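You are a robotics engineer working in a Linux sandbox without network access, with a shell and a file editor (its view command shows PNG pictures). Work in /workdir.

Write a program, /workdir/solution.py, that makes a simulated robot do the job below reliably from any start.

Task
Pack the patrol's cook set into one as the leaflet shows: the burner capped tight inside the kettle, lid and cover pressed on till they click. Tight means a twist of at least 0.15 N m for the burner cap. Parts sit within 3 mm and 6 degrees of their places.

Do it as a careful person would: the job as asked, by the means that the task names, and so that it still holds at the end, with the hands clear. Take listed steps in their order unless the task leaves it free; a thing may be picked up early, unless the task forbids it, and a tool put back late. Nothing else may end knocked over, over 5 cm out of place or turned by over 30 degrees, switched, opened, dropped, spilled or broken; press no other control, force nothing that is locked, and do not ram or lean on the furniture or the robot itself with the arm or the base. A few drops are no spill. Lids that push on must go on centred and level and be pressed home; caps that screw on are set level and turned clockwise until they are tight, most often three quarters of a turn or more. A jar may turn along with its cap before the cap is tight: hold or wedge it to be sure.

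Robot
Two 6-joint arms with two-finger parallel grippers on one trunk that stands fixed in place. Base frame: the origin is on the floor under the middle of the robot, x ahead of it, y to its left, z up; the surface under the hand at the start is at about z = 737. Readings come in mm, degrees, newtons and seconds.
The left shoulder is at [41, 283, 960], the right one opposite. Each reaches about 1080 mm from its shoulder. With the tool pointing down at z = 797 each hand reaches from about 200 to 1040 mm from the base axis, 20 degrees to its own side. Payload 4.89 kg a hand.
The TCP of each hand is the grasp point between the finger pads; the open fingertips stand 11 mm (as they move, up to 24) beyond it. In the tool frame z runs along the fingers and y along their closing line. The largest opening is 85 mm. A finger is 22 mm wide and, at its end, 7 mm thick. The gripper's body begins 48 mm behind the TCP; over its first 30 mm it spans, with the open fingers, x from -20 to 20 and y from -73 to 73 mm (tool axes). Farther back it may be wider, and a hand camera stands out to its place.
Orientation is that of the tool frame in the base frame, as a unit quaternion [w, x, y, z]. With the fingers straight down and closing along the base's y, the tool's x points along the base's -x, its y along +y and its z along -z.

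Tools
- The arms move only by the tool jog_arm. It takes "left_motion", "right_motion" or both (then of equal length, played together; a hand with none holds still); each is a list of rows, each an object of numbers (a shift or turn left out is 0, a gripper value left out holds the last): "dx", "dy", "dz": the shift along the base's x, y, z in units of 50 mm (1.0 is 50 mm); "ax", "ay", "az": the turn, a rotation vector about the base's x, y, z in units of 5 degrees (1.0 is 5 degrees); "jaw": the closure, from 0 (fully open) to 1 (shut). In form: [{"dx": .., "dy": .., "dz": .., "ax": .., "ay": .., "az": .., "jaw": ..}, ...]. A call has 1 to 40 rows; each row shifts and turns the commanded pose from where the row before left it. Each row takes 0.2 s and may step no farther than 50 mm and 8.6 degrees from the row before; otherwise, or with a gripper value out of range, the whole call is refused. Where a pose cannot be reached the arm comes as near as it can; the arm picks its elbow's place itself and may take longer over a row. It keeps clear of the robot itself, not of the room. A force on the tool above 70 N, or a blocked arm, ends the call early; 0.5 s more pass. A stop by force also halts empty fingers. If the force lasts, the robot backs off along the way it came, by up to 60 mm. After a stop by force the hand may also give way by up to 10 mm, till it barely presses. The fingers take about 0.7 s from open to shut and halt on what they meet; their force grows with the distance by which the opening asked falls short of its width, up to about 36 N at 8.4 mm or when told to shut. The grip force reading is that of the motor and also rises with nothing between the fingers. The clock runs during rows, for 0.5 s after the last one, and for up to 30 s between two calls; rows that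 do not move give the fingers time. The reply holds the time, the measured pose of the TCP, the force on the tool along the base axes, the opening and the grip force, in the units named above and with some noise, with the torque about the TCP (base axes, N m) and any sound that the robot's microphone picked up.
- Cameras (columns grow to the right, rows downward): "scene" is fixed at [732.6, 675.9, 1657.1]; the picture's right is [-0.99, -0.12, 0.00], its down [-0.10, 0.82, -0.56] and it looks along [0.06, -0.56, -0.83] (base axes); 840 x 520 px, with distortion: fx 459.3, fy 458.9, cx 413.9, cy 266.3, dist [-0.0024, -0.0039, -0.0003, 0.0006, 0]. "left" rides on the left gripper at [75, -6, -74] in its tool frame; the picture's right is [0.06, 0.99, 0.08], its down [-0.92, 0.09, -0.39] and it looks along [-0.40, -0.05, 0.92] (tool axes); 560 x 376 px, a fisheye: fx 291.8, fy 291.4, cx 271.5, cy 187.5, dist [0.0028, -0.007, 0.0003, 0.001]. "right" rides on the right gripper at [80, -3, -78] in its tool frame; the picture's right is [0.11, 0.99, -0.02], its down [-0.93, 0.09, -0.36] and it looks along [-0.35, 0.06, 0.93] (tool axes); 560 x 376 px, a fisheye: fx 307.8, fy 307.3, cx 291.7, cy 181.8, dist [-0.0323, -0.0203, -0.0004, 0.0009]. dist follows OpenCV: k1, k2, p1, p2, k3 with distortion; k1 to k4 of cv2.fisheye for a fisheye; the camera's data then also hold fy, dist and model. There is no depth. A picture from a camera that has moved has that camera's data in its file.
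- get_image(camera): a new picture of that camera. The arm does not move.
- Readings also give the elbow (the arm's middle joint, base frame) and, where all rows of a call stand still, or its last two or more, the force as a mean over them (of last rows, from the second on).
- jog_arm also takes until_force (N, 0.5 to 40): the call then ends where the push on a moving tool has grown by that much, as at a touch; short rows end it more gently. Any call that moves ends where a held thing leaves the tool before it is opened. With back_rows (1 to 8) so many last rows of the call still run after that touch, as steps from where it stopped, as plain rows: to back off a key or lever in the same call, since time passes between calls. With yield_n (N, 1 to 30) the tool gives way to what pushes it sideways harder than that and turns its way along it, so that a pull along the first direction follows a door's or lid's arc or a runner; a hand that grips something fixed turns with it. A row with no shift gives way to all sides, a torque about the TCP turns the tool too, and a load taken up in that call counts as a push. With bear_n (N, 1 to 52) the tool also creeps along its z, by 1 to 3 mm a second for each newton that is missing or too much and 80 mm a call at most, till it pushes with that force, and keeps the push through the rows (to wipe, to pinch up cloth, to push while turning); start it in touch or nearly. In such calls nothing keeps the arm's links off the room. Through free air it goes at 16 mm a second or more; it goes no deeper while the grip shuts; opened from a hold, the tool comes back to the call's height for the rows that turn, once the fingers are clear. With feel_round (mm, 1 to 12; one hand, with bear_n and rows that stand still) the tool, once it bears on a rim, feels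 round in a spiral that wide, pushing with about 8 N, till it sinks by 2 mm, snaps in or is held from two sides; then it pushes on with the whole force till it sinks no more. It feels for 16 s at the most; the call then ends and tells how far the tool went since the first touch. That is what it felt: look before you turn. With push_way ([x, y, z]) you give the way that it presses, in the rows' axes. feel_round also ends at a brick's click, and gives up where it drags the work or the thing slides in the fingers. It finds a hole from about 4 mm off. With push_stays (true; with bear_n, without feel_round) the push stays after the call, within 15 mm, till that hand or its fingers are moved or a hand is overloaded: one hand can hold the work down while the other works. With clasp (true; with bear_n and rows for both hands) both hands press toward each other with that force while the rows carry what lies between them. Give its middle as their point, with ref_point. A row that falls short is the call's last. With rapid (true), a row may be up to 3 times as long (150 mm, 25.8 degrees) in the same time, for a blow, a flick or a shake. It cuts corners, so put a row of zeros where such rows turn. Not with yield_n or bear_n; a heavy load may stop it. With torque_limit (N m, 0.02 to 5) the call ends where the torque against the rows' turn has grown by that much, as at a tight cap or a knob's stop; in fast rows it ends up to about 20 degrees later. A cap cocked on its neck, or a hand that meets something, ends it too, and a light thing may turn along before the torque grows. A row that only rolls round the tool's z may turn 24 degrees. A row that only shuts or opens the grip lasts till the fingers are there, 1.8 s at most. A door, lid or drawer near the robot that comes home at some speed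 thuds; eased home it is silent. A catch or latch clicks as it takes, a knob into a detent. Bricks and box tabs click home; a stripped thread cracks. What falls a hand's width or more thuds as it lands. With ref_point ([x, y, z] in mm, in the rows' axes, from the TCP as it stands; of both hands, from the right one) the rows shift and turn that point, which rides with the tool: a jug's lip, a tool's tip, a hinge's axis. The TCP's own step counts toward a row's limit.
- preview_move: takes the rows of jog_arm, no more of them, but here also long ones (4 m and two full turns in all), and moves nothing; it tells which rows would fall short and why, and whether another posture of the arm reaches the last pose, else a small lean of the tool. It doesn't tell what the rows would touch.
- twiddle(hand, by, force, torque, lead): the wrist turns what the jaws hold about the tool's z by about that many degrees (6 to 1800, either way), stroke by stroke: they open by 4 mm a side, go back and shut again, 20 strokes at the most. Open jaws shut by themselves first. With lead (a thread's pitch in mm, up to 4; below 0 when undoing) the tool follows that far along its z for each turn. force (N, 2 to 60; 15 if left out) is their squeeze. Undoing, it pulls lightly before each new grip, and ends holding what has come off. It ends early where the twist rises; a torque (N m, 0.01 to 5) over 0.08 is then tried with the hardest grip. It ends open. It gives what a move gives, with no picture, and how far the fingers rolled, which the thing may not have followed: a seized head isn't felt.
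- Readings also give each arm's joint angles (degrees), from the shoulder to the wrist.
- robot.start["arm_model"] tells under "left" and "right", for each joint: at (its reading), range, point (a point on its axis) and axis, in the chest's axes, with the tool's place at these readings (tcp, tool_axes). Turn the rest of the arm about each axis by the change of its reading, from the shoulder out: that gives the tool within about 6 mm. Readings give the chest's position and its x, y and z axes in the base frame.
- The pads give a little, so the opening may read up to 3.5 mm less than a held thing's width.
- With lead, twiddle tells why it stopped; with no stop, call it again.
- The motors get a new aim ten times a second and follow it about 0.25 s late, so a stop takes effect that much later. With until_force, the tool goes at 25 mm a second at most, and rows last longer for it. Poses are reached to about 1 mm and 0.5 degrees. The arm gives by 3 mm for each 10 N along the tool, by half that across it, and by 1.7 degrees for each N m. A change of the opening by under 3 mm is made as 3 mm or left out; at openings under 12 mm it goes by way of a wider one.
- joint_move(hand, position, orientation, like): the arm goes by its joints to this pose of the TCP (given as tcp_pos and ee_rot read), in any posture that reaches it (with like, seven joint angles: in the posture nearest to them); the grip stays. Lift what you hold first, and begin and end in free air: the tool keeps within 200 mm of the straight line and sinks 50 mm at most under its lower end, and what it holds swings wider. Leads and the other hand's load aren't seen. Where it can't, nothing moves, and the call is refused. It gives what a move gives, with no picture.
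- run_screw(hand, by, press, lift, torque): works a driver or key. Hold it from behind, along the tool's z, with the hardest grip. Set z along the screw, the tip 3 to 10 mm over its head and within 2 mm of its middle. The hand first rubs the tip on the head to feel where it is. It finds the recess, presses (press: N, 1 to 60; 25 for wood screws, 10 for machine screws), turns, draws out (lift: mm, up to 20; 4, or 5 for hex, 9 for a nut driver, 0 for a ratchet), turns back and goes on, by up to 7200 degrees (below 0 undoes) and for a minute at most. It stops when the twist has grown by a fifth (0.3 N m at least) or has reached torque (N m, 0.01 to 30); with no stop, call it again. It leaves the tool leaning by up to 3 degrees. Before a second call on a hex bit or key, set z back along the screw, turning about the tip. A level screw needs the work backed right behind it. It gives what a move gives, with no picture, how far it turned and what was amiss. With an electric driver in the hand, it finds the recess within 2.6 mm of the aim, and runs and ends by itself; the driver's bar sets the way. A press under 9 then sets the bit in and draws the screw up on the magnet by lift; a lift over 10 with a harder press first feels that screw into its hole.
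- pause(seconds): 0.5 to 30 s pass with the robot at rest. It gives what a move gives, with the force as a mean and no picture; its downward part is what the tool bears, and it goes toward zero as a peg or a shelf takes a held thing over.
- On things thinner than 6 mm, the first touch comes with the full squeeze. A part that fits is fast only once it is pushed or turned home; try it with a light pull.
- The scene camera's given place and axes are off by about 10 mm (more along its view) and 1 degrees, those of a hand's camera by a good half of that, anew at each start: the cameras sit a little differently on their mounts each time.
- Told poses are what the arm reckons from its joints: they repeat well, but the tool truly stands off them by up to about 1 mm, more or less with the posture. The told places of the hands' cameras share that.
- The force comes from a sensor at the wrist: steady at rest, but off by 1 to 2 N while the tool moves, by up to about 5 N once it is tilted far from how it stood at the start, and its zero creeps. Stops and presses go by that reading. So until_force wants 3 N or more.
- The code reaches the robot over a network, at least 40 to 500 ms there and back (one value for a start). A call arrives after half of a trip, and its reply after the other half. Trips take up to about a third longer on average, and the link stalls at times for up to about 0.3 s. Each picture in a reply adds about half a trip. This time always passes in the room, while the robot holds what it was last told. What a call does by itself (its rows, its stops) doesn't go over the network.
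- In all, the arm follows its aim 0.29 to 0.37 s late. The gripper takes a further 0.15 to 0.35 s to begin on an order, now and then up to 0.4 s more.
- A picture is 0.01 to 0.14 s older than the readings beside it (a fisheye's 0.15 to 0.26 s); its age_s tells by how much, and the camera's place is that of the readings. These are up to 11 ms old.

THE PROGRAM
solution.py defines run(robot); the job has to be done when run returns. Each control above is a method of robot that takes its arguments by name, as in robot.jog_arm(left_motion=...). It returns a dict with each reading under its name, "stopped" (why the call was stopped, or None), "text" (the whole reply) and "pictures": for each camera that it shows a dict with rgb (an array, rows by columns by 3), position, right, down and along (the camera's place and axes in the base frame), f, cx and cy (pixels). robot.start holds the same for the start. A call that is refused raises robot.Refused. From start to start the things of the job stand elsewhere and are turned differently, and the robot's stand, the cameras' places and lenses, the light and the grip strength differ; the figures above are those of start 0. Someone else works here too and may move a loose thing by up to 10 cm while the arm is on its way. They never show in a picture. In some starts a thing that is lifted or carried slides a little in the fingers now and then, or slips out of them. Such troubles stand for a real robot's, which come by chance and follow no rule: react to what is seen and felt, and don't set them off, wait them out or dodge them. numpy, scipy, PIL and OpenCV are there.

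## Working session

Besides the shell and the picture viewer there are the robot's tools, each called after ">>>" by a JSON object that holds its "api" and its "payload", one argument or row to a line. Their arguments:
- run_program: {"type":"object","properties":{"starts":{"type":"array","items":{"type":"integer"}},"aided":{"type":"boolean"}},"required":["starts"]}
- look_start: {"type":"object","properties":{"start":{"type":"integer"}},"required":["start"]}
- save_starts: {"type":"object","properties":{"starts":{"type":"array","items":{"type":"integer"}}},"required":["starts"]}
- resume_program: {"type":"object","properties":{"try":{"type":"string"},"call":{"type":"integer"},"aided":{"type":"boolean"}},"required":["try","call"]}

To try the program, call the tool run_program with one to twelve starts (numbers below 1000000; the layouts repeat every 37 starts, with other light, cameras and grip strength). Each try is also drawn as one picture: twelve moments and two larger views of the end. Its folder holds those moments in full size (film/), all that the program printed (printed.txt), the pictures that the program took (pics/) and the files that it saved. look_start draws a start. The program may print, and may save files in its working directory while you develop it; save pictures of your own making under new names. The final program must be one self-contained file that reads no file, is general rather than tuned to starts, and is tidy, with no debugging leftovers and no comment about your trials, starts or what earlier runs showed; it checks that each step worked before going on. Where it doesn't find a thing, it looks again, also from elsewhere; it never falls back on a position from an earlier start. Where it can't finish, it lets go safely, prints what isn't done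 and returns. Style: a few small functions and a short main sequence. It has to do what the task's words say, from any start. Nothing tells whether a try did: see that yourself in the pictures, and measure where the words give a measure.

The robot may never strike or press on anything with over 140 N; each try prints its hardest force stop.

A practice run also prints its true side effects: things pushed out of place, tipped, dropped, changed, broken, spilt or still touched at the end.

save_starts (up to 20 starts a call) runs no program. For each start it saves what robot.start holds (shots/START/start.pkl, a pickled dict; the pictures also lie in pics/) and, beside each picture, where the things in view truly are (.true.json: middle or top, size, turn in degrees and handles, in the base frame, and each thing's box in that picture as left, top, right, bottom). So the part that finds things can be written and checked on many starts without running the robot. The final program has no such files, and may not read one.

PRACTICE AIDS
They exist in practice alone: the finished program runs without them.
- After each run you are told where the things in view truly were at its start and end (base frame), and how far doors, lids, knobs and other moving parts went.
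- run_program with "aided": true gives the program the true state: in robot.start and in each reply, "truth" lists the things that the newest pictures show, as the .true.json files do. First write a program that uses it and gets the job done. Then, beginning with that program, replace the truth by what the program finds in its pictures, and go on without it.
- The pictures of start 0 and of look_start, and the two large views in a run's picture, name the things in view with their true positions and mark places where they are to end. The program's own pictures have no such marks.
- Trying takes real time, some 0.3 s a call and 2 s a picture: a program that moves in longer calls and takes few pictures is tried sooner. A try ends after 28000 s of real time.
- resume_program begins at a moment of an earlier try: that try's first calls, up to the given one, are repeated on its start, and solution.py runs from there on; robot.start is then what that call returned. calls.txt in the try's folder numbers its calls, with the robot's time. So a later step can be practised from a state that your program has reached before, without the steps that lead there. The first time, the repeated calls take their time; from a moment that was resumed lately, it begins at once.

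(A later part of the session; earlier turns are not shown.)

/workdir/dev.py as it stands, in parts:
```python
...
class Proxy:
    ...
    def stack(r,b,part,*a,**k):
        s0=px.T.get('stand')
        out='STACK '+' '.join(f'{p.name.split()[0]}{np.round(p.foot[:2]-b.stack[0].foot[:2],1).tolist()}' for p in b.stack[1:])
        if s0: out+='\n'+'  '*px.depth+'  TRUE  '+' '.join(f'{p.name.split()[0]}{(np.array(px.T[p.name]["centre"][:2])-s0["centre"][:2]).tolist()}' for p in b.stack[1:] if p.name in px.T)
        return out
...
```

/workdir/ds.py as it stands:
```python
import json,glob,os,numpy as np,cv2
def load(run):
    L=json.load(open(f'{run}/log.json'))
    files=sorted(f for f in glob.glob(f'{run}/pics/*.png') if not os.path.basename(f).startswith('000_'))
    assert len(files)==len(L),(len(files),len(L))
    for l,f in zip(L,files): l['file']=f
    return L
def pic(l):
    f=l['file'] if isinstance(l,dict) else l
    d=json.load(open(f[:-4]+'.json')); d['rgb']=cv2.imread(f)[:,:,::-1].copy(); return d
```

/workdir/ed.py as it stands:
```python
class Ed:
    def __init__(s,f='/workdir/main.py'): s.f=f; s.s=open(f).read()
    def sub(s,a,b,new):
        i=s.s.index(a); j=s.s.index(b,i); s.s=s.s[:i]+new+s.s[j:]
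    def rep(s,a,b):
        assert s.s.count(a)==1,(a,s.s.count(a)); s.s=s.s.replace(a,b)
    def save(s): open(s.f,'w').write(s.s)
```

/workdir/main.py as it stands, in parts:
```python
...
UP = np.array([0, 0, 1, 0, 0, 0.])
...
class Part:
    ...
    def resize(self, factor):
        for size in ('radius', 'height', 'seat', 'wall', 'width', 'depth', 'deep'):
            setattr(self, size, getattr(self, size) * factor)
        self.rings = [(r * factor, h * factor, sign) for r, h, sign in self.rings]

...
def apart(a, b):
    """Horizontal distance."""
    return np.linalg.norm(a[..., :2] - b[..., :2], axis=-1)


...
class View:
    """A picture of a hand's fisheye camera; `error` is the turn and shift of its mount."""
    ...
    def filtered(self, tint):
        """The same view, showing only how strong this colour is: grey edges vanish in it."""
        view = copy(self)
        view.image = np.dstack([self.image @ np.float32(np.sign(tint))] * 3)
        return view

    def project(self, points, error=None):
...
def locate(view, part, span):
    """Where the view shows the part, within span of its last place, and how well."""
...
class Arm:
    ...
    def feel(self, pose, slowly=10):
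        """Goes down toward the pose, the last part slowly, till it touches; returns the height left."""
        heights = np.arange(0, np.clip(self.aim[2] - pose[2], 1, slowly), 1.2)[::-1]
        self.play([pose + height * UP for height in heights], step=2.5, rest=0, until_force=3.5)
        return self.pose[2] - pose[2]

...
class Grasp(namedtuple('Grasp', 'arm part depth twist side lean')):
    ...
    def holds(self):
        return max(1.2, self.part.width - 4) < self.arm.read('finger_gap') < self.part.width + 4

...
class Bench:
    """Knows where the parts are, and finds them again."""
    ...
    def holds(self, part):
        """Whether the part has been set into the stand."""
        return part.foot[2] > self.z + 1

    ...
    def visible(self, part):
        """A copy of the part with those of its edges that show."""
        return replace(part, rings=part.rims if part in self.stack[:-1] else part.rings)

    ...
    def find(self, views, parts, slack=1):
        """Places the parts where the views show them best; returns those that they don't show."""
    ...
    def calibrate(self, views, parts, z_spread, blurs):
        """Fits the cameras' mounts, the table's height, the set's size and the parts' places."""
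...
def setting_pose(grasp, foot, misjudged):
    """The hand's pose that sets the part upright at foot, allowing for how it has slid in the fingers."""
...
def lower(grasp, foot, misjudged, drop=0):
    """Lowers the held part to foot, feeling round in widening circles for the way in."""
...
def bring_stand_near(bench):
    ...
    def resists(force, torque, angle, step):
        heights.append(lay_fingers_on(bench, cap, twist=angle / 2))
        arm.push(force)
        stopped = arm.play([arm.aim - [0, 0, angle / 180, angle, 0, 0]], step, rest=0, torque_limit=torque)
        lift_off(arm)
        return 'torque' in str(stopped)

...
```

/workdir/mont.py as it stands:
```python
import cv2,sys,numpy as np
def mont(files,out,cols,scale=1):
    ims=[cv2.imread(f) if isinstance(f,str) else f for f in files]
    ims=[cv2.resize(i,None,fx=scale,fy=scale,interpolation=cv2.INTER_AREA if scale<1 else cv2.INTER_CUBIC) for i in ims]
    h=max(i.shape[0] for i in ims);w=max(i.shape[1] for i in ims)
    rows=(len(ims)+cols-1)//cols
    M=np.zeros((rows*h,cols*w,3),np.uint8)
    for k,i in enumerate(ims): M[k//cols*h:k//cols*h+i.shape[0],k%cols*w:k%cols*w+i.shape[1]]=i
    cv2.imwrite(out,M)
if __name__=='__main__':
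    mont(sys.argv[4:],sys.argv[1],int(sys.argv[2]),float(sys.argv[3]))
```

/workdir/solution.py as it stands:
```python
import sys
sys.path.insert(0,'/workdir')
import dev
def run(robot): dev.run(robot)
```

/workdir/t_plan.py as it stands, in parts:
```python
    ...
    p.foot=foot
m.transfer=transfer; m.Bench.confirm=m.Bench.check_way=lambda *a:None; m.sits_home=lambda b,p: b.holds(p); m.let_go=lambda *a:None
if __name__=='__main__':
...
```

View /workdir/v/m.png

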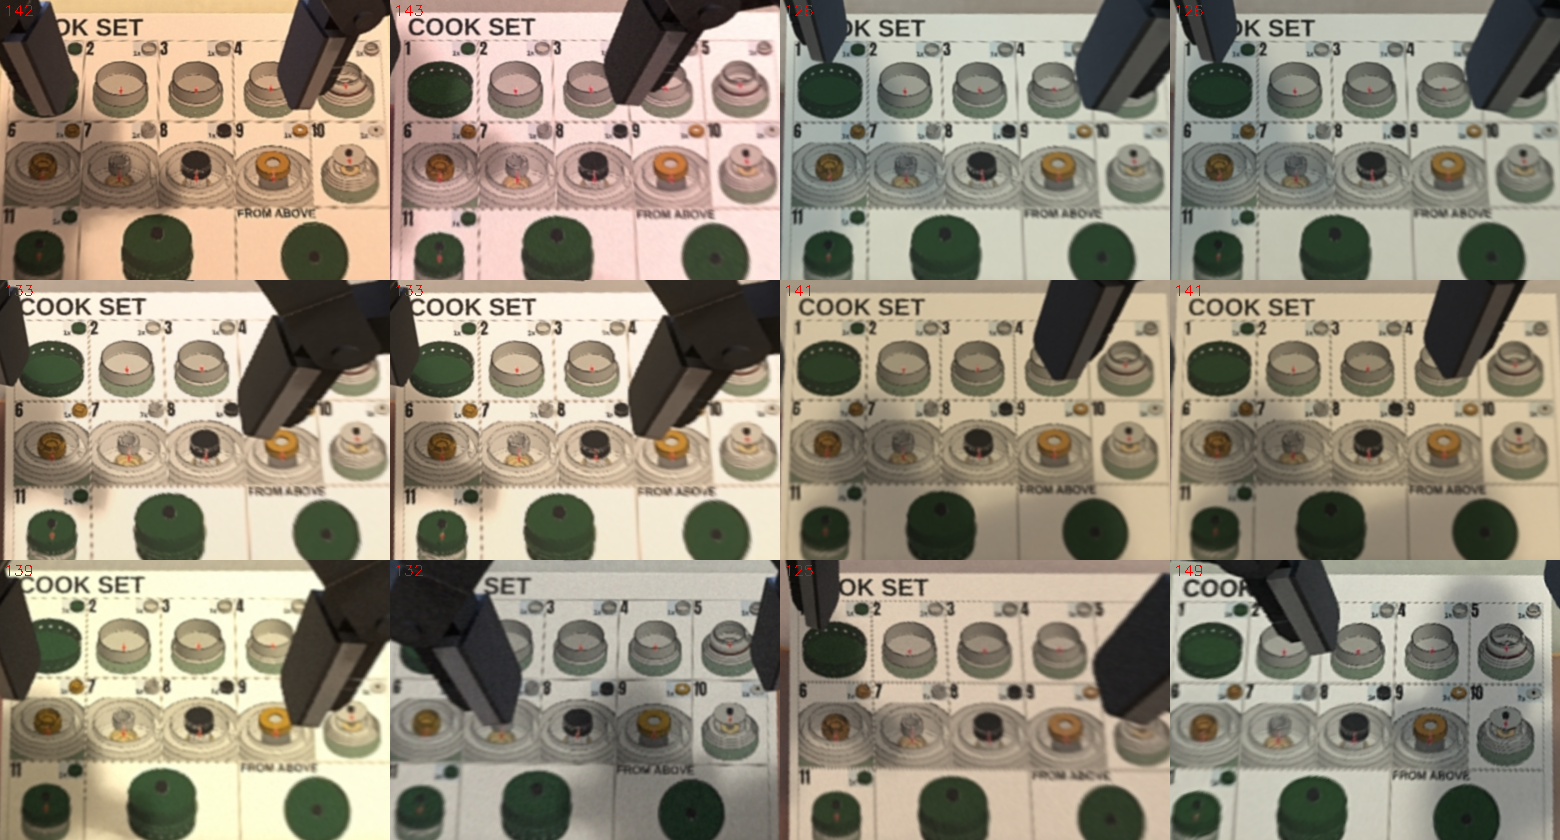

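```bash
cd /workdir && cp main.py exp/main_v5.py && python3 - <<'E'
import re
from ed import Ed
e=Ed()
e.s=re.sub(r'(bench|self)\.holds\(part\)',r'\1.nested(part)',e.s)
e.rep('def holds(self, part):','def nested(self, part):')
e.rep("slide *= UP[:5]","slide *= [0, 0, 1, 0, 0]   # too small to tell from noise")
e.rep("""            lower(grasp, part.foot, misjudged)
""","""            arm.feel(setting_pose(grasp, part.foot, misjudged) - 5 * UP)
""")
e.rep("""        any(resists(22, .07, 319, 8) for _ in range(3))
        if resists(force, torque, 79, 4) and""","""        for _ in range(3):
            if resists(force=22, torque=.07, angle=319, step=8):
                break
        if resists(force, torque, angle=79, step=4) and""")
e.rep('''    def resists(force, torque, angle, step):
''','''    def resists(force, torque, angle, step):
        """One stroke; tells whether the twist grew by this torque."""
''')
e.rep('''def bring_stand_near(bench):
''','''def bring_stand_near(bench):
    """Clears the work place and sets the stand there."""
''')
e.rep('''class Arm:
''','''class Arm:
    """One of the robot's arms, moved by absolute poses."""

''')
e.rep("""                pot.foot""","""                pot.foot""") if False else None
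e.rep("""        loose, pot = [part for part in self.parts.values() if part not in self.stack], self.visible(self.stack[:4][-1])
""","""        loose = [part for part in self.parts.values() if part not in self.stack]
        pot = self.visible(self.stack[:4][-1])
""")
e.save()
E
python3 -m pyflakes main.py 2>/dev/null; awk 'length>120' main.py; wc -l main.py; sed -n '/^def route/,$p' main.py
```

```text
950 main.py
def route(bench, grasp, start, end, margin):
    """Places for the held part's foot: low over the bare table, and round the others or else over them."""
    def heights(points):
        gaps = np.maximum(bench.room(points, but=[part]) - part.radius - margin, 0)
        tops = bench.standing(but=[part])[:, 3] - gaps * (1 - grasp.lean / 60)
        sag = .45 * part.wall
        return tops.max(-1, initial=bench.z) + margin + sag

    part, vias = grasp.part, bench.spots(grasp.part.radius)
    vias = np.vstack([start, vias[apart(vias, grasp.arm.base) < 850]])
    cost = sum(apart(vias, place) * (heights(np.linspace(vias, place, 12)).mean(0) - bench.z + 20)
               for place in (start, end))
    via = vias[cost.argmin()]
    way = np.vstack([np.linspace(a, b, int(apart(a, b) / 20) + 2) for a, b in ((start, via), (via, end))])
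    return np.c_[way, maximum_filter1d(heights(way), 3)]


def carry(bench, grasp, foot, margin=15):
    """Carries the held part to where it is about to enter its place."""
    arm, start = grasp.arm, grasp.foot()
    way = route(bench, grasp, start[:2], foot[:2], margin)
    twists = np.linspace(arm.aim[3] - arm.heading(start), grasp.twist, len(way))
    poses = [grasp._replace(twist=twist).pose(place) for twist, place in zip(twists, way)]
    if grasp.part.radius < 40:
        poses.append(grasp.pose(foot) + (margin + 4) * UP)
    arm.move(*poses, step=24)


def setting_pose(grasp, foot, misjudged):
    """The hand's pose that sets the part upright at foot, allowing for how it has slid in the fingers."""
    slide, lever = grasp.seen_slide() - misjudged, np.radians(grasp.part.radius)
    if np.linalg.norm(slide * [1, 1, 0, lever, lever]) < 1.6:
        slide *= [0, 0, 1, 0, 0]   # too small to tell from noise
    slide[2] = max(slide[2], 0)
    return grasp.pose(foot, slide)


def goes_in(grasp, pose, drop):
    """Lowers the held part to `drop` above the pose; if it lands on a rim instead, lifts it clear again."""
    arm = grasp.arm
    if not grasp.holds():
        raise Trouble('it slipped out')
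    arm.settle(pose + UP * (arm.aim[2] - pose[2]))
    arm.feel(pose + (drop or -5) * UP)
    height = arm.pose[2] - pose[2] - drop
    if not -4 < height < 14:
        raise Trouble(f'it came to rest {height:.0f} mm off its height')
    if height > 2:
        arm.move(arm.aim + 5 * UP)
    elif grasp.part.wall:
        swing = .19 * drop * grasp.side * unit(pose[3] + 90)   # a pot that is let go lands nearer the hand
        arm.settle(pose + np.r_[-swing, height + drop + .3, 0, 0, 0])
    return height <= 2


def lower(grasp, foot, misjudged, drop=0):
    """Lowers the held part to foot, feeling round in widening circles for the way in."""
    above = grasp.arm.aim
    for asides in ([(0, 0)], [(0, 0), *1.2 * unit(np.arange(0, 360, 60)).T], 2.4 * unit(np.arange(30, 360, 45)).T):
        pose = setting_pose(grasp, foot, misjudged)
        if any(goes_in(grasp, pose + np.r_[aside, 0, 0, 0, 0], drop) for aside in asides):
            return
        grasp.arm.move(above, step=10)
    raise Trouble('it would not go in')


def let_go(arm, rise):
    """Opens a little and draws the fingers off, then narrows them so that they catch nothing."""
    arm.open_to(max(arm.read('finger_gap') + 4.5, 13))
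    arm.play([arm.aim + rise * UP], step=4)
    if arm.read('finger_gap') > 45:
        arm.open_to(40)


def transfer(bench, grasp, foot, drop=0):
    """Picks the part up and sets it down at foot; if that fails, puts it back where it was."""
    arm, part = grasp.arm, grasp.part
    lifted = np.r_[foot[:2], bench.z + 95]
    turned = [grasp._replace(twist=twist) for twist in range(-160, 161, 10)]
    placing = min(turned, key=lambda other: abs(other.twist - grasp.twist) + .5 * abs(other.twist)
                  - 1e4 * other.reaches(lifted) - 40 * min(clearance(bench, other, foot), 8))
    if not placing.reaches(lifted):
        raise Trouble('its place is out of reach')
    grip(bench, grasp)
    misjudged = grasp.seen_slide()
    try:
        carry(bench, placing, foot)
        lower(placing, foot, misjudged, drop)
        part.foot = foot
    except Trouble:
        arm.open_to(0)
        if grasp.holds():
            carry(bench, grasp, part.foot, margin=35)
            arm.feel(setting_pose(grasp, part.foot, misjudged) - 5 * UP)
        elif apart(arm.pose, placing.pose(foot)) < 15:
            part.foot = foot
        raise
    let_go(arm, grasp.depth + 3)


def nudge(bench, grasp, shift):
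    """Lifts a packed part a hair and sets it down shifted."""
    grip(bench, grasp)
    grasp.arm.settle(grasp.pose(grasp.part.foot + np.r_[shift, .7]))
    let_go(grasp.arm, grasp.depth + 3)
    bench.note(grasp.part, grasp.part.foot[:2] + shift)


def persist(bench, part, step):
    """Repeats step(twist), with the hand turned otherwise each time, till it reports success."""
    for twist in (0, 40, -40, 80, -80, 20, -20, 60, -60, 0):
        try:
            if step(twist):
                return
        except Trouble as trouble:
            print(f'{part.name}: {trouble}; trying again')
            let_go(bench.working, 22)
    raise Hopeless(f'the {part.name} would not go to its place')


def free_spot(bench, part, arm, keep_clear):
    """A roomy place near the part that this arm reaches, off the place meant for the stand; else None."""
    spots = bench.spots(max(part.radius, 45))
    gap = np.minimum(bench.room(spots, but=[part]).min(1), apart(spots, keep_clear) - 85) - part.radius
    usable = (gap > 10) & (abs(apart(spots, arm.base) - 650) < 205 + part.wall / 2)
    cost = apart(spots, part.foot) + 8 * np.maximum(45 - gap, 0)
    return np.r_[spots[usable][cost[usable].argmin()], bench.z] if usable.any() else None


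def relocate(bench, part, twist, spot_for):
    """Moves a part across the table, to spot_for(arm), with an arm for which there is such a place."""
    arms = [arm for arm in bench.arms if spot_for(arm) is not None]
    if not arms:
        raise Hopeless(f'there is no room to set the {part.name} down')
    grasp = choose_grasp(bench, arms, part, part.deep, twist)
    spot = spot_for(grasp.arm)
    bench.check_way(grasp.arm, part.foot, spot)
    bench.confirm(grasp.arm, part)
    transfer(bench, grasp, spot)


def work_place(bench):
    """A place for the stand that both hands reach, and the parts that stand in its way there."""
    stand, *others = bench.parts.values()
    spots = np.vstack([stand.foot[:2], bench.spots(stand.radius)])
    gaps = bench.room(spots, but=[stand]) - stand.radius
    far = np.max([apart(spots, arm.base) for arm in bench.arms], 0)
    cost = ((gaps < 12) @ [100 + part.radius for part in others] + 1.5 * np.clip(35 - gaps, 0, 23).sum(1)
            + np.maximum(far - 820, 0) + 50 * np.maximum(far - 865, 0) + .1 * apart(spots, stand.foot))
    cost[1:] += 60
    return np.r_[spots[cost.argmin()], bench.z], np.array(others)[gaps[cost.argmin()] < 12]


def bring_stand_near(bench):
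    """Clears the work place and sets the stand there."""
    def step(twist):
        spot, in_the_way = work_place(bench)
        for part in in_the_way:
            relocate(bench, part, twist, lambda arm: free_spot(bench, part, arm, spot))
        if apart(spot, stand.foot) > 0:
            relocate(bench, stand, twist, lambda arm: spot)
        return True

    stand = bench.parts['stand']
    persist(bench, stand, step)


# ---------------------------------------------------------------- packing

def lay_fingers_on(bench, part, twist=0):
    """Sets the fingertips on the part's top; returns how far the part stands above its seat."""
    arm, gap = bench.working, part.width - 24 if part.width > 35 else 0
    bench.confirm(arm, part)
    top = bench.z + part.seat + part.height
    pose = np.r_[part.foot[:2], top + fingertip(gap), arm.heading(part.foot) + twist, 0, 0]
    bench.go(arm, pose + 14 * UP, gap)
    arm.settle(pose + 14 * UP)
    height = arm.feel(pose - 9 * UP, slowly=16) - 9
    part.foot[2] = bench.z + part.seat + height
    return height


def lift_off(arm):
    arm.push(0)
    arm.play([arm.aim + 8 * UP], step=4)


def drag(bench, shift, force):
    """Slides the topmost packed part under the fingertips; with a firm push the pots come half way along."""
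    arm, part = bench.working, bench.stack[-1]
    lay_fingers_on(bench, part)
    arm.push(arm.read('ft_force')[2] + force)
    arm.play([arm.aim + np.r_[shift, 0, 0, 0, 0]], step=1)
    lift_off(arm)
    bench.note(part, part.foot[:2] + shift)


def sits_home(bench, part):
    """Whether a part that came down by its own weight has sunk into its seat."""
    if part.wall or not bench.nested(part):
        return False
    height = lay_fingers_on(bench, part)
    lift_off(bench.working)
    return abs(height) < 2


def screw_tight(bench, cap):
    """Turns the cap clockwise under the fingertips; their push keeps the burner from turning along."""
    def resists(force, torque, angle, step):
        """One stroke; tells whether the twist grew by this torque."""
        heights.append(lay_fingers_on(bench, cap, twist=angle / 2))
        arm.push(force)
        stopped = arm.play([arm.aim - [0, 0, angle / 180, angle, 0, 0]], step, rest=0, torque_limit=torque)
        lift_off(arm)
        return 'torque' in str(stopped)

    arm, heights = bench.working, []
    for force, torque in ((52, .26), (52, .21), (58, .21), (63, .19)):
        for _ in range(3):
            if resists(force=22, torque=.07, angle=319, step=8):
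                break
        if resists(force, torque, angle=79, step=4) and heights[-1] < heights[0] - 2:
            return
    raise Hopeless('the cap would not screw down tight')


def press_home(bench, lid):
    """Presses on the knob, harder and harder, till it clicks."""
    def clicked():
        return any(sound in arm.heard for arm in bench.arms for sound in ('snap', 'click'))

    lay_fingers_on(bench, lid)
    for force in range(10, 61, 5):
        bench.working.push(force)
        if clicked():
            break
    lift_off(bench.working)
    if not clicked():
        raise Trouble('it did not click')


def pack(bench, name, fasten=None):
    """Brings the part to the middle of its host, and fastens it if it is of that kind."""
    def step(twist):
        if not sits_home(bench, part):
            grasp = choose_grasp(bench, bench.arms, part, part.depth, twist)
            if grasp.lean:
                return relocate(bench, part, twist, lambda arm: free_spot(bench, part, arm, host.foot))
            if not bench.nested(part):
                bench.check_way(grasp.arm, part.foot, host.foot)
                bench.confirm(grasp.arm, host)
            bench.confirm(grasp.arm, part)
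            transfer(bench, grasp, np.r_[host.foot[:2], bench.z + part.seat], part.drop)
            if part.drop and not part.wall:
                return sits_home(bench, part)
        if fasten:
            fasten(bench, part)
        bench.confirm(bench.working, part)
        return True

    part = bench.parts[name]
    host = bench.parts[part.host]
    for arm in bench.arms:
        arm.heard = ''
    persist(bench, part, step)
    bench.stack.append(part)


def centre(bench, name, host='stand'):
    """Checks that a packed part sits in the middle of the host, and shifts it there if it doesn't."""
    def step(twist):
        bench.confirm(bench.working, bench.parts[host], part)
        shift = (bench.parts[host].foot - part.foot)[:2]
        if np.linalg.norm(shift) < next(allowances):
            return True
        if part is not bench.stack[-1]:
            drag(bench, 1.8 * shift, force=30)
        elif host == 'kettle':
            drag(bench, shift, force=2)
        else:
            nudge(bench, choose_grasp(bench, bench.arms, part, part.depth, twist), shift)

    part, allowances = bench.parts[name], iter(np.linspace(CENTRED, 2.8, 10))
    persist(bench, part, step)


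def run(robot):
    bench = Bench(robot)
    try:
        bench.survey()
        bring_stand_near(bench)
        for name in ('large billy', 'medium billy', 'small billy', 'kettle'):
            pack(bench, name)
            centre(bench, name)
        pack(bench, 'burner')
        pack(bench, 'flame ring')
        pack(bench, 'cap', screw_tight)
        centre(bench, 'small billy')
        centre(bench, 'cap', 'kettle')
        pack(bench, 'simmer ring')
        centre(bench, 'simmer ring', 'kettle')
        pack(bench, 'lid', press_home)
        centre(bench, 'small billy')
        centre(bench, 'lid')
        pack(bench, 'cover', press_home)
    except (Trouble, Hopeless, robot.Refused) as reason:
        left = [name for name, part in bench.parts.items() if part not in bench.stack]
        print(f'Stopped: {reason}. Not packed: {", ".join(left)}.')
        let_go(bench.working, 22)
    bench.park()
```

```bash
cd /workdir && sed -i 's/b.holds(p)/b.nested(p)/' t_plan.py && cat > audit.py <<'E'
"""Measures a finished try from its saved pictures alone."""
import sys,glob,os,json,pickle,numpy as np,cv2,main as m
from dataclasses import replace
from ds import pic
from mont import mont
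def audit(d):
    F=sorted((f for f in glob.glob(d+'/pics/*.png') if not os.path.basename(f).startswith('000_')),key=lambda f:int(os.path.basename(f).split('_')[0]))
    class Rb: start=pickle.load(open('shots/0/start.pkl','rb'))
    b=m.Bench(Rb); V=lambda f: m.View(pic(f),b.arms['right' in os.path.basename(f)].camera_error)
    views=[V(f) for f in F[:12]]; P=b.parts; parts=list(P.values())
    dis=[P[n] for n in('stand','cover','lid','simmer ring','flame ring')]
    miss=b.find(views,dis,slack=4); b.calibrate(views,[p for p in dis if p not in miss],10,(8,8,6,6,4,4,3,2,2)); b.find(views,parts)
    b.calibrate(views+[V(f) for f in F[12:22]],parts,10,(10,8,6,4,3,2,2,1.5,1.5,1,1))
    pos=[np.array(json.load(open(f[:-4]+'.json'))['position']) for f in F]; end=pos[-1]
    near=[f for f,p in zip(F,pos) if m.apart(p,end)<15][::-1]
    def loc(v,n,at,span=8):
        p=P[n]; p.foot=np.r_[at[:2],b.z+p.seat-(1.8 if n=='cover' else 3 if n=='cap' else 0)]
        if n=='stand': return m.locate(v.filtered(p.tint),replace(p,rings=[(*max(p.rings)[:2],-1)],tint=m.ANY),span)
        return m.locate(v,replace(p,rings=p.rims),span)
    out=[];ims=[]; it=iter(near)
    for top,ref,names in (('cover',None,[]),('lid','stand',['large billy','medium billy','small billy','lid']),('simmer ring','kettle',['simmer ring']),('cap','kettle',['cap']),('flame ring','kettle',['flame ring'])):
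        for f in it:
            v=V(f); at,s=loc(v,top,v.position)
            if s>.3 and (top!='cap' or loc(v,'simmer ring',at)[1]<.25): break
        else: out.append(f'NO {top}'); break
        c=v.project(np.r_[at,b.z+60][None])[0]; ims.append(cv2.resize(cv2.getRectSubPix(cv2.imread(f),(330,330),tuple(map(float,c))),(190,190),interpolation=cv2.INTER_AREA))
        if ref:
            o=loc(v,ref,at)[0]; Q={n:loc(v,n,o,4.5)[0]-o for n in names}
            out+=[f'{n.split()[0]} {np.hypot(*q):.1f}' for n,q in Q.items()]
            if top=='lid':
                A=np.array([[0,0],*Q.values()]); out.append('steps '+'/'.join(f'{x:.1f}' for x in np.hypot(*np.diff(A,axis=0).T))+' |'); lid=Q['lid']
            elif top!='flame ring': out.append(f'(abs {np.hypot(*(Q[top]+lid)):.1f})')
    ims+=[np.zeros((190,190,3),np.uint8)]*(5-len(ims)); im=np.hstack(ims[::-1]); cv2.putText(im,d.split('start')[1],(3,15),0,.55,(0,0,255),2)
    print(d[5:],f"scale {P['stand'].radius/82.8:.3f} cover-stand z should be {55*P['stand'].radius/82.8:.1f} |",*out,flush=True); return im
if __name__=='__main__':
    mont([audit(d) for d in sorted(sum((glob.glob(f'runs/{a}*') for a in sys.argv[1:]),[]))],'v/m.png',2)
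E
timeout 560 python3 audit.py 030 028
```

```text
028_start148 scale 1.014 cover-stand z should be 55.8 | large 0.8 medium 3.0 small 0.9 lid 0.3 steps 0.8/3.4/3.4/1.2 | simmer 1.0 (abs 1.3) cap 0.7 (abs 1.0) flame 0.3
028_start149 scale 0.993 cover-stand z should be 54.6 | large 0.8 medium 2.8 small 0.5 lid 0.9 steps 0.8/3.6/3.2/1.0 | simmer 0.6 (abs 1.5) cap 0.4 (abs 1.1) flame 0.2
028_start150 scale 0.977 cover-stand z should be 53.7 | large 0.8 medium 3.7 small 0.3 lid 0.1 steps 0.8/3.7/3.4/0.4 | simmer 1.0 (abs 1.0) cap 1.2 (abs 1.1) flame 0.3
028_start151 scale 1.005 cover-stand z should be 55.3 | large 0.7 medium 3.3 small 0.5 lid 0.5 steps 0.7/3.2/3.7/0.2 | simmer 0.5 (abs 0.6) cap 0.8 (abs 1.1) flame 1.1
028_start152 scale 1.028 cover-stand z should be 56.6 | large 1.0 medium 2.5 small 0.6 lid 0.4 steps 1.0/3.4/2.9/0.7 | simmer 0.3 (abs 0.6) cap 0.7 (abs 0.8) flame 0.6
028_start153 scale 0.966 cover-stand z should be 53.2 | large 0.5 medium 3.3 small 0.5 lid 0.4 steps 0.5/3.4/3.4/0.6 | simmer 0.4 (abs 0.3) cap 0.6 (abs 0.2) flame 0.7
030_start120 scale 0.962 cover-stand z should be 52.9 | large 1.3 medium 1.8 small 1.7 lid 0.2 steps 1.3/2.5/2.3/1.5 | simmer 0.8 (abs 0.8) cap 1.2 (abs 1.4) flame 0.6
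030_start126 scale 1.016 cover-stand z should be 55.9 | large 0.7 medium 3.5 small 0.4 lid 0.6 steps 0.7/3.8/3.5/0.6 | simmer 0.6 (abs 1.1) cap 1.0 (abs 1.4) flame 0.6
030_start133 scale 1.000 cover-stand z should be 55.0 | large 0.2 medium 3.9 small 0.9 lid 1.1 steps 0.2/4.0/3.7/0.8 | simmer 0.5 (abs 1.5) cap 0.7 (abs 1.8) flame 0.6
030_start141 scale 1.002 cover-stand z should be 55.1 | large 0.7 medium 2.7 small 1.1 lid 0.6 steps 0.7/3.4/3.2/0.5 | simmer 0.9 (abs 1.0) cap 0.4 (abs 0.4) flame 1.7
030_start144 scale 0.962 cover-stand z should be 52.9 | large 0.9 medium 2.3 small 1.6 lid 1.1 steps 0.9/2.8/3.1/1.4 | simmer 0.8 (abs 1.7) cap 1.7 (abs 2.7) flame 1.8
030_start149 scale 0.992 cover-stand z should be 54.6 | large 0.6 medium 3.3 small 0.8 lid 0.5 steps 0.6/3.5/3.7/0.7 | simmer 1.1 (abs 1.1) cap 0.9 (abs 1.2) flame 1.0
```

View /workdir/v/m.png

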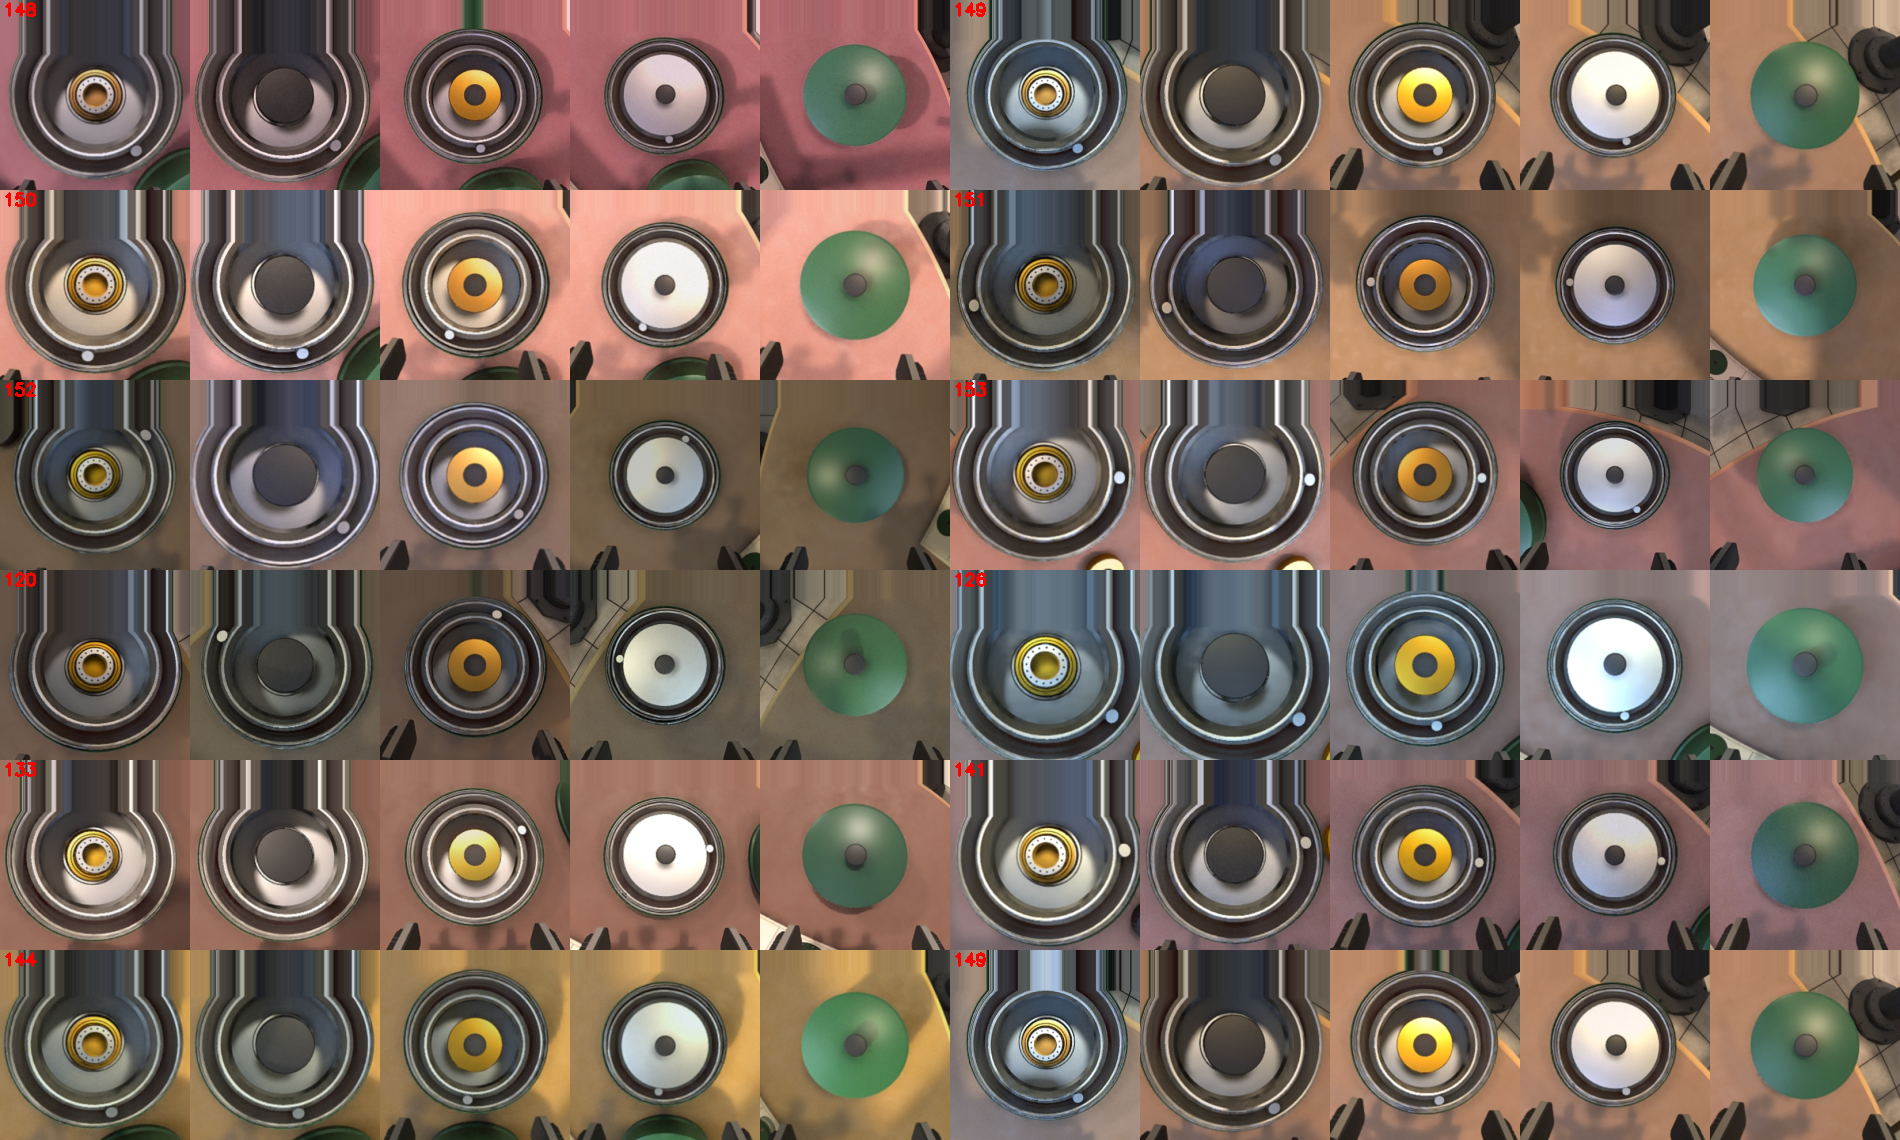

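```bash
cd /workdir && sed -i "s/\['large billy','medium billy','small billy','lid'\]/['large billy','small billy','lid']/; s/out.append('steps '.*+' |'); lid/out.append('|'); lid/" audit.py && cp main.py solution.py && cp main.py exp/main_v6.py && python3 -c "import solution"
```

```text
(no output)
```

>>> {"api": "run_program", "payload": {
  "starts": [154,155,156,157,158,159,160,161,162,163,164,165]
}}

```text
start 154: the program ran to its end; ended at 1224 s after 554 calls; force stops 0; side effects: none; picture: runs/031_start154/film.png
truly, at the start (base frame, mm): cooker stand middle [799.0, 47.0, 763.0], turned 83.0 degrees; large billy middle [842.0, -166.0, 765.0], turned -87.0 degrees; medium billy middle [686.0, -359.0, 767.0], turned 4.0 degrees; small billy middle [628.0, -180.0, 769.0], turned -119.0 degrees; camp kettle middle [605.0, 250.0, 769.0], turned -177.0 degrees; spirit burner middle [585.0, 449.0, 752.0], turned -45.0 degrees; flame ring middle [576.0, 102.0, 748.0], turned 167.0 degrees; simmer ring middle [656.0, 51.0, 746.0], turned 82.0 degrees; burner cap middle [704.0, 545.0, 749.0], turned -119.0 degrees; camp kettle lid middle [866.0, 428.0, 751.0], turned -95.0 degrees; cooker cover middle [777.0, 285.0, 776.0], turned -109.0 degrees
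truly, at the end (base frame, mm): cooker stand middle [794.0, 18.0, 763.0], turned 79.0 degrees; large billy middle [795.0, 17.0, 769.0], turned -74.0 degrees; cooker cover middle [794.0, 18.0, 817.0], turned -128.0 degrees
small billy: it has moved; trying again
small billy: the small billy was not where it had been; trying again

start 155: the program ran to its end; ended at 1030 s after 483 calls; force stops 0; side effects: none; picture: runs/031_start155/film.png
truly, at the start (base frame, mm): cooker stand middle [858.0, -47.0, 772.0], turned -81.0 degrees; large billy middle [866.0, -250.0, 774.0], turned -87.0 degrees; medium billy middle [969.0, 222.0, 776.0], turned 172.0 degrees; small billy middle [681.0, -261.0, 778.0], turned -143.0 degrees; camp kettle middle [752.0, 183.0, 778.0], turned 29.0 degrees; spirit burner middle [803.0, 306.0, 761.0], turned 61.0 degrees; flame ring middle [702.0, 11.0, 757.0], turned -114.0 degrees; simmer ring middle [698.0, 390.0, 755.0], turned -82.0 degrees; burner cap middle [897.0, 82.0, 758.0], turned 82.0 degrees; camp kettle lid middle [834.0, 514.0, 759.0], turned -61.0 degrees; cooker cover middle [767.0, -487.0, 785.0], turned 65.0 degrees
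truly, at the end (base frame, mm): cooker stand middle [759.0, -88.0, 772.0], turned -82.0 degrees; large billy middle [759.0, -88.0, 778.0], turned -75.0 degrees; medium billy middle [758.0, -88.0, 784.0], turned 148.0 degrees; small billy middle [760.0, -88.0, 790.0], turned -132.0 degrees; camp kettle middle [760.0, -88.0, 793.0], turned 9.0 degrees; camp kettle lid middle [760.0, -88.0, 829.0], turned -106.0 degrees; cooker cover middle [759.0, -88.0, 828.0], turned 97.0 degrees

start 156: the program ran to its end; ended at 999 s after 481 calls; force stops 0; side effects: none; picture: runs/031_start156/film.png
truly, at the start (base frame, mm): cooker stand middle [799.0, -75.0, 773.0], turned -106.0 degrees; large billy middle [932.0, 189.0, 774.0], turned -83.0 degrees; medium billy middle [677.0, -284.0, 776.0], turned -42.0 degrees; small billy middle [765.0, -562.0, 778.0], turned -86.0 degrees; camp kettle middle [860.0, -293.0, 778.0], turned 52.0 degrees; spirit burner middle [663.0, -55.0, 761.0], turned -135.0 degrees; flame ring middle [944.0, 18.0, 757.0], turned -62.0 degrees; simmer ring middle [822.0, 314.0, 756.0], turned -169.0 degrees; burner cap middle [631.0, 303.0, 759.0], turned -51.0 degrees; camp kettle lid middle [718.0, 296.0, 760.0], turned 12.0 degrees; cooker cover middle [719.0, 110.0, 786.0], turned 61.0 degrees
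truly, at the end (base frame, mm): cooker stand middle [780.0, -57.0, 773.0], turned -104.0 degrees; large billy middle [780.0, -57.0, 778.0], turned -100.0 degrees; cooker cover middle [780.0, -57.0, 827.0], turned 51.0 degrees

start 157: the program ran to its end; ended at 1135 s after 544 calls; force stops 0; side effects: none; picture: runs/031_start157/film.png
truly, at the start (base frame, mm): cooker stand middle [914.0, -218.0, 765.0], turned -100.0 degrees; large billy middle [790.0, -15.0, 767.0], turned 174.0 degrees; medium billy middle [979.0, 17.0, 769.0], turned 173.0 degrees; small billy middle [797.0, -649.0, 770.0], turned -176.0 degrees; camp kettle middle [749.0, -435.0, 770.0], turned 171.0 degrees; spirit burner middle [939.0, 209.0, 754.0], turned -166.0 degrees; flame ring middle [757.0, -133.0, 750.0], turned 4.0 degrees; simmer ring middle [1046.0, -280.0, 748.0], turned 162.0 degrees; burner cap middle [843.0, 252.0, 751.0], turned -80.0 degrees; camp kettle lid middle [935.0, 332.0, 752.0], turned 25.0 degrees; cooker cover middle [942.0, -450.0, 778.0], turned 11.0 degrees
truly, at the end (base frame, mm): cooker stand middle [795.0, 1.0, 765.0], turned -83.0 degrees; large billy middle [795.0, 1.0, 770.0], turned -165.0 degrees; medium billy middle [795.0, 2.0, 776.0], turned 166.0 degrees; small billy middle [795.0, 1.0, 782.0], turned -129.0 degrees; camp kettle middle [796.0, 2.0, 785.0], turned -158.0 degrees; camp kettle lid middle [796.0, 2.0, 819.0], turned 1.0 degrees; cooker cover middle [795.0, 1.0, 818.0], turned 43.0 degrees

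start 158: the program ran to its end; ended at 1368 s after 594 calls; force stops 0; side effects: none; picture: runs/031_start158/film.png
truly, at the start (base frame, mm): cooker stand middle [892.0, -113.0, 768.0], turned -128.0 degrees; large billy middle [777.0, 150.0, 770.0], turned 71.0 degrees; medium billy middle [722.0, -445.0, 772.0], turned 113.0 degrees; small billy middle [956.0, 210.0, 774.0], turned -176.0 degrees; camp kettle middle [674.0, -257.0, 774.0], turned 41.0 degrees; spirit burner middle [705.0, -83.0, 757.0], turned 22.0 degrees; flame ring middle [741.0, -5.0, 753.0], turned 172.0 degrees; simmer ring middle [811.0, 286.0, 751.0], turned -152.0 degrees; burner cap middle [747.0, 372.0, 754.0], turned 166.0 degrees; camp kettle lid middle [984.0, 388.0, 755.0], turned 114.0 degrees; cooker cover middle [910.0, -357.0, 781.0], turned -101.0 degrees
truly, at the end (base frame, mm): cooker stand middle [735.0, -118.0, 768.0], turned -127.0 degrees; large billy middle [735.0, -117.0, 774.0], turned 52.0 degrees; medium billy middle [736.0, -117.0, 779.0], turned 136.0 degrees; small billy middle [735.0, -117.0, 785.0], turned 152.0 degrees; camp kettle middle [735.0, -118.0, 789.0], turned 42.0 degrees; camp kettle lid middle [735.0, -118.0, 823.0], turned 79.0 degrees; cooker cover middle [735.0, -118.0, 822.0], turned -83.0 degrees

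start 159: the program ran to its end; ended at 1445 s after 684 calls; force stops 0; side effects: none; picture: runs/031_start159/film.png
truly, at the start (base frame, mm): cooker stand middle [898.0, 37.0, 766.0], turned -82.0 degrees; large billy middle [912.0, -158.0, 768.0], turned -68.0 degrees; medium billy middle [899.0, -399.0, 770.0], turned -116.0 degrees; small billy middle [745.0, -198.0, 772.0], turned 95.0 degrees; camp kettle middle [656.0, 193.0, 772.0], turned 44.0 degrees; spirit burner middle [645.0, 465.0, 755.0], turned 4.0 degrees; flame ring middle [749.0, 23.0, 751.0], turned -133.0 degrees; simmer ring middle [640.0, -77.0, 749.0], turned -63.0 degrees; burner cap middle [673.0, 408.0, 752.0], turned -161.0 degrees; camp kettle lid middle [880.0, 468.0, 754.0], turned 75.0 degrees; cooker cover middle [856.0, 267.0, 779.0], turned -87.0 degrees
truly, at the end (base frame, mm): cooker stand middle [758.0, 9.0, 766.0], turned -86.0 degrees; large billy middle [758.0, 6.0, 772.0], turned -55.0 degrees; cooker cover middle [758.0, 9.0, 820.0], turned -107.0 degrees
kettle: stopped in row 14 (left hand): the held thing left the tool; the commanded pose is now the measured one; trying again
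kettle: the kettle was not where it had been; trying again
cap: it has moved; trying again
cap: the cap was not where it had been; trying again

start 160: the program ran to its end; ended at 1095 s after 508 calls; force stops 0; side effects: none; picture: runs/031_start160/film.png
truly, at the start (base frame, mm): cooker stand middle [737.0, -40.0, 769.0], turned -11.0 degrees; large billy middle [824.0, -221.0, 771.0], turned -113.0 degrees; medium billy middle [833.0, -447.0, 773.0], turned 81.0 degrees; small billy middle [632.0, -200.0, 775.0], turned 110.0 degrees; camp kettle middle [565.0, 209.0, 775.0], turned 95.0 degrees; spirit burner middle [552.0, 355.0, 757.0], turned 93.0 degrees; flame ring middle [574.0, 16.0, 753.0], turned 66.0 degrees; simmer ring middle [686.0, 142.0, 751.0], turned 23.0 degrees; burner cap middle [594.0, -41.0, 754.0], turned -119.0 degrees; camp kettle lid middle [747.0, 443.0, 755.0], turned -10.0 degrees; cooker cover middle [815.0, 243.0, 783.0], turned -70.0 degrees
truly, at the end (base frame, mm): cooker stand middle [737.0, -41.0, 769.0], turned -11.0 degrees; large billy middle [737.0, -41.0, 775.0], turned -97.0 degrees; cooker cover middle [737.0, -41.0, 826.0], turned -91.0 degrees

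start 161: the program ran to its end; ended at 945 s after 477 calls; force stops 0; side effects: none; picture: runs/031_start161/film.png
truly, at the start (base frame, mm): cooker stand middle [707.0, 146.0, 773.0], turned -65.0 degrees; large billy middle [583.0, 306.0, 775.0], turned -67.0 degrees; medium billy middle [872.0, -54.0, 777.0], turned 167.0 degrees; small billy middle [620.0, -115.0, 779.0], turned -81.0 degrees; camp kettle middle [832.0, -276.0, 779.0], turned 60.0 degrees; spirit burner middle [575.0, 28.0, 762.0], turned -154.0 degrees; flame ring middle [524.0, 487.0, 758.0], turned 76.0 degrees; simmer ring middle [505.0, 611.0, 756.0], turned -81.0 degrees; burner cap middle [552.0, 143.0, 759.0], turned 178.0 degrees; camp kettle lid middle [640.0, 575.0, 760.0], turned -161.0 degrees; cooker cover middle [746.0, 387.0, 786.0], turned -71.0 degrees
truly, at the end (base frame, mm): cooker stand middle [707.0, 146.0, 773.0], turned -65.0 degrees; large billy middle [707.0, 147.0, 779.0], turned -82.0 degrees; cooker cover middle [707.0, 146.0, 828.0], turned -91.0 degrees

start 162: the program ran to its end; ended at 871 s after 442 calls; force stops 0; side effects: none; picture: runs/031_start162/film.png
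truly, at the start (base frame, mm): cooker stand middle [784.0, 106.0, 772.0], turned -88.0 degrees; large billy middle [780.0, -383.0, 774.0], turned 28.0 degrees; medium billy middle [829.0, -139.0, 776.0], turned -120.0 degrees; small billy middle [657.0, -181.0, 778.0], turned -95.0 degrees; camp kettle middle [544.0, 211.0, 778.0], turned 105.0 degrees; spirit burner middle [489.0, 418.0, 760.0], turned 60.0 degrees; flame ring middle [542.0, 26.0, 756.0], turned -60.0 degrees; simmer ring middle [612.0, -45.0, 754.0], turned 28.0 degrees; burner cap middle [518.0, 328.0, 758.0], turned 19.0 degrees; camp kettle lid middle [713.0, 538.0, 759.0], turned 130.0 degrees; cooker cover middle [721.0, 316.0, 786.0], turned -87.0 degrees
truly, at the end (base frame, mm): cooker stand middle [728.0, 55.0, 772.0], turned -93.0 degrees; large billy middle [729.0, 56.0, 778.0], turned 61.0 degrees; cooker cover middle [728.0, 55.0, 830.0], turned -108.0 degrees

start 163: the program ran to its end; ended at 1253 s after 508 calls; force stops 0; side effects: none; picture: runs/031_start163/film.png
truly, at the start (base frame, mm): cooker stand middle [774.0, 34.0, 765.0], turned -71.0 degrees; large billy middle [829.0, -138.0, 767.0], turned -95.0 degrees; medium billy middle [696.0, -362.0, 769.0], turned -78.0 degrees; small billy middle [615.0, 206.0, 771.0], turned -83.0 degrees; camp kettle middle [674.0, -149.0, 771.0], turned 46.0 degrees; spirit burner middle [531.0, 461.0, 754.0], turned 51.0 degrees; flame ring middle [609.0, -36.0, 750.0], turned 44.0 degrees; simmer ring middle [865.0, 175.0, 748.0], turned -40.0 degrees; burner cap middle [639.0, 335.0, 751.0], turned -114.0 degrees; camp kettle lid middle [718.0, 486.0, 752.0], turned -164.0 degrees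; cooker cover middle [777.0, 286.0, 779.0], turned -77.0 degrees
truly, at the end (base frame, mm): cooker stand middle [774.0, 34.0, 765.0], turned -71.0 degrees; large billy middle [775.0, 34.0, 771.0], turned -83.0 degrees; cooker cover middle [774.0, 34.0, 822.0], turned -100.0 degrees
cover: stopped in row 8 (left hand): the held thing left the tool; the commanded pose is now the measured one; trying again
cover: the cover was not where it had been; trying again

start 164: the program ran to its end; ended at 952 s after 418 calls; force stops 0; side effects: none; picture: runs/031_start164/film.png
truly, at the start (base frame, mm): cooker stand middle [765.0, 4.0, 762.0], turned -100.0 degrees; large billy middle [776.0, -236.0, 764.0], turned -5.0 degrees; medium billy middle [584.0, -323.0, 766.0], turned -6.0 degrees; small billy middle [557.0, -125.0, 768.0], turned -152.0 degrees; camp kettle middle [820.0, 266.0, 768.0], turned 55.0 degrees; spirit burner middle [611.0, 559.0, 750.0], turned -156.0 degrees; flame ring middle [681.0, 363.0, 746.0], turned 0.0 degrees; simmer ring middle [614.0, 88.0, 744.0], turned -139.0 degrees; burner cap middle [557.0, 10.0, 747.0], turned -167.0 degrees; camp kettle lid middle [871.0, 420.0, 748.0], turned -96.0 degrees; cooker cover middle [620.0, 246.0, 776.0], turned 174.0 degrees
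truly, at the end (base frame, mm): cooker stand middle [765.0, 4.0, 762.0], turned -100.0 degrees; large billy middle [766.0, 4.0, 768.0], turned 10.0 degrees; cooker cover middle [765.0, 4.0, 819.0], turned 157.0 degrees

start 165: the program ran to its end; ended at 1058 s after 502 calls; force stops 0; side effects: none; picture: runs/031_start165/film.png
truly, at the start (base frame, mm): cooker stand middle [861.0, -10.0, 755.0], turned -171.0 degrees; large billy middle [911.0, -183.0, 757.0], turned -77.0 degrees; medium billy middle [688.0, 175.0, 759.0], turned -141.0 degrees; small billy middle [725.0, -206.0, 761.0], turned -70.0 degrees; camp kettle middle [816.0, -450.0, 761.0], turned -65.0 degrees; spirit burner middle [673.0, 18.0, 744.0], turned -98.0 degrees; flame ring middle [645.0, -55.0, 740.0], turned 94.0 degrees; simmer ring middle [711.0, -64.0, 738.0], turned -100.0 degrees; burner cap middle [792.0, 393.0, 741.0], turned 56.0 degrees; camp kettle lid middle [954.0, 432.0, 742.0], turned 109.0 degrees; cooker cover middle [851.0, 272.0, 769.0], turned -71.0 degrees
truly, at the end (base frame, mm): cooker stand middle [793.0, 32.0, 755.0], turned -171.0 degrees; large billy middle [793.0, 31.0, 761.0], turned -61.0 degrees; cooker cover middle [793.0, 32.0, 811.0], turned -88.0 degrees
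cover: stopped in row 7 (left hand): the held thing left the tool; the commanded pose is now the measured one; trying again
```

```bash
cd /workdir && timeout 560 python3 audit.py 031
```

```text
031_start154 scale 0.969 cover-stand z should be 53.3 | large 0.7 small 1.1 lid 1.1 | simmer 0.5 (abs 0.7) cap 0.6 (abs 0.5) flame 0.9
031_start155 scale 0.999 cover-stand z should be 54.9 | large 0.4 small 1.1 lid 0.9 | simmer 0.7 (abs 0.8) cap 1.0 (abs 1.2) flame 0.9
031_start156 scale 0.978 cover-stand z should be 53.8 | large 0.2 small 2.2 lid 0.9 | simmer 0.4 (abs 0.9) cap 0.7 (abs 0.9) flame 0.7
031_start157 scale 0.961 cover-stand z should be 52.9 | large 0.3 small 0.9 lid 1.1 | simmer 0.4 (abs 0.8) cap 0.3 (abs 0.8) flame 1.1
031_start158 scale 0.980 cover-stand z should be 53.9 | large 0.3 small 0.4 lid 0.3 | simmer 0.3 (abs 0.4) cap 0.9 (abs 1.1) flame 1.7
031_start159 scale 0.965 cover-stand z should be 53.1 | large 2.7 small 0.6 lid 0.1 | simmer 1.0 (abs 0.9) cap 1.0 (abs 1.1) flame 0.5
031_start160 scale 1.031 cover-stand z should be 56.7 | large 0.3 small 0.7 lid 1.0 | simmer 1.4 (abs 2.3) cap 1.5 (abs 2.4) flame 0.2
031_start161 scale 0.983 cover-stand z should be 54.1 | large 0.2 small 0.3 lid 0.4 | simmer 0.6 (abs 1.0) cap 0.9 (abs 1.0) flame 0.4
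031_start162 scale 1.038 cover-stand z should be 57.1 | large 0.5 small 0.5 lid 0.9 | simmer 1.1 (abs 1.6) cap 0.5 (abs 1.4) flame 0.8
031_start163 scale 1.018 cover-stand z should be 56.0 | large 0.9 small 0.6 lid 0.4 | simmer 1.3 (abs 1.4) cap 1.8 (abs 2.2) flame 0.3
031_start164 scale 1.035 cover-stand z should be 56.9 | large 0.8 small 0.7 lid 0.5 | simmer 0.2 (abs 0.8) cap 1.2 (abs 1.7) flame 0.8
031_start165 scale 1.012 cover-stand z should be 55.7 | large 1.0 small 0.2 lid 0.5 | simmer 0.9 (abs 0.8) cap 1.1 (abs 1.2) flame 0.4
```

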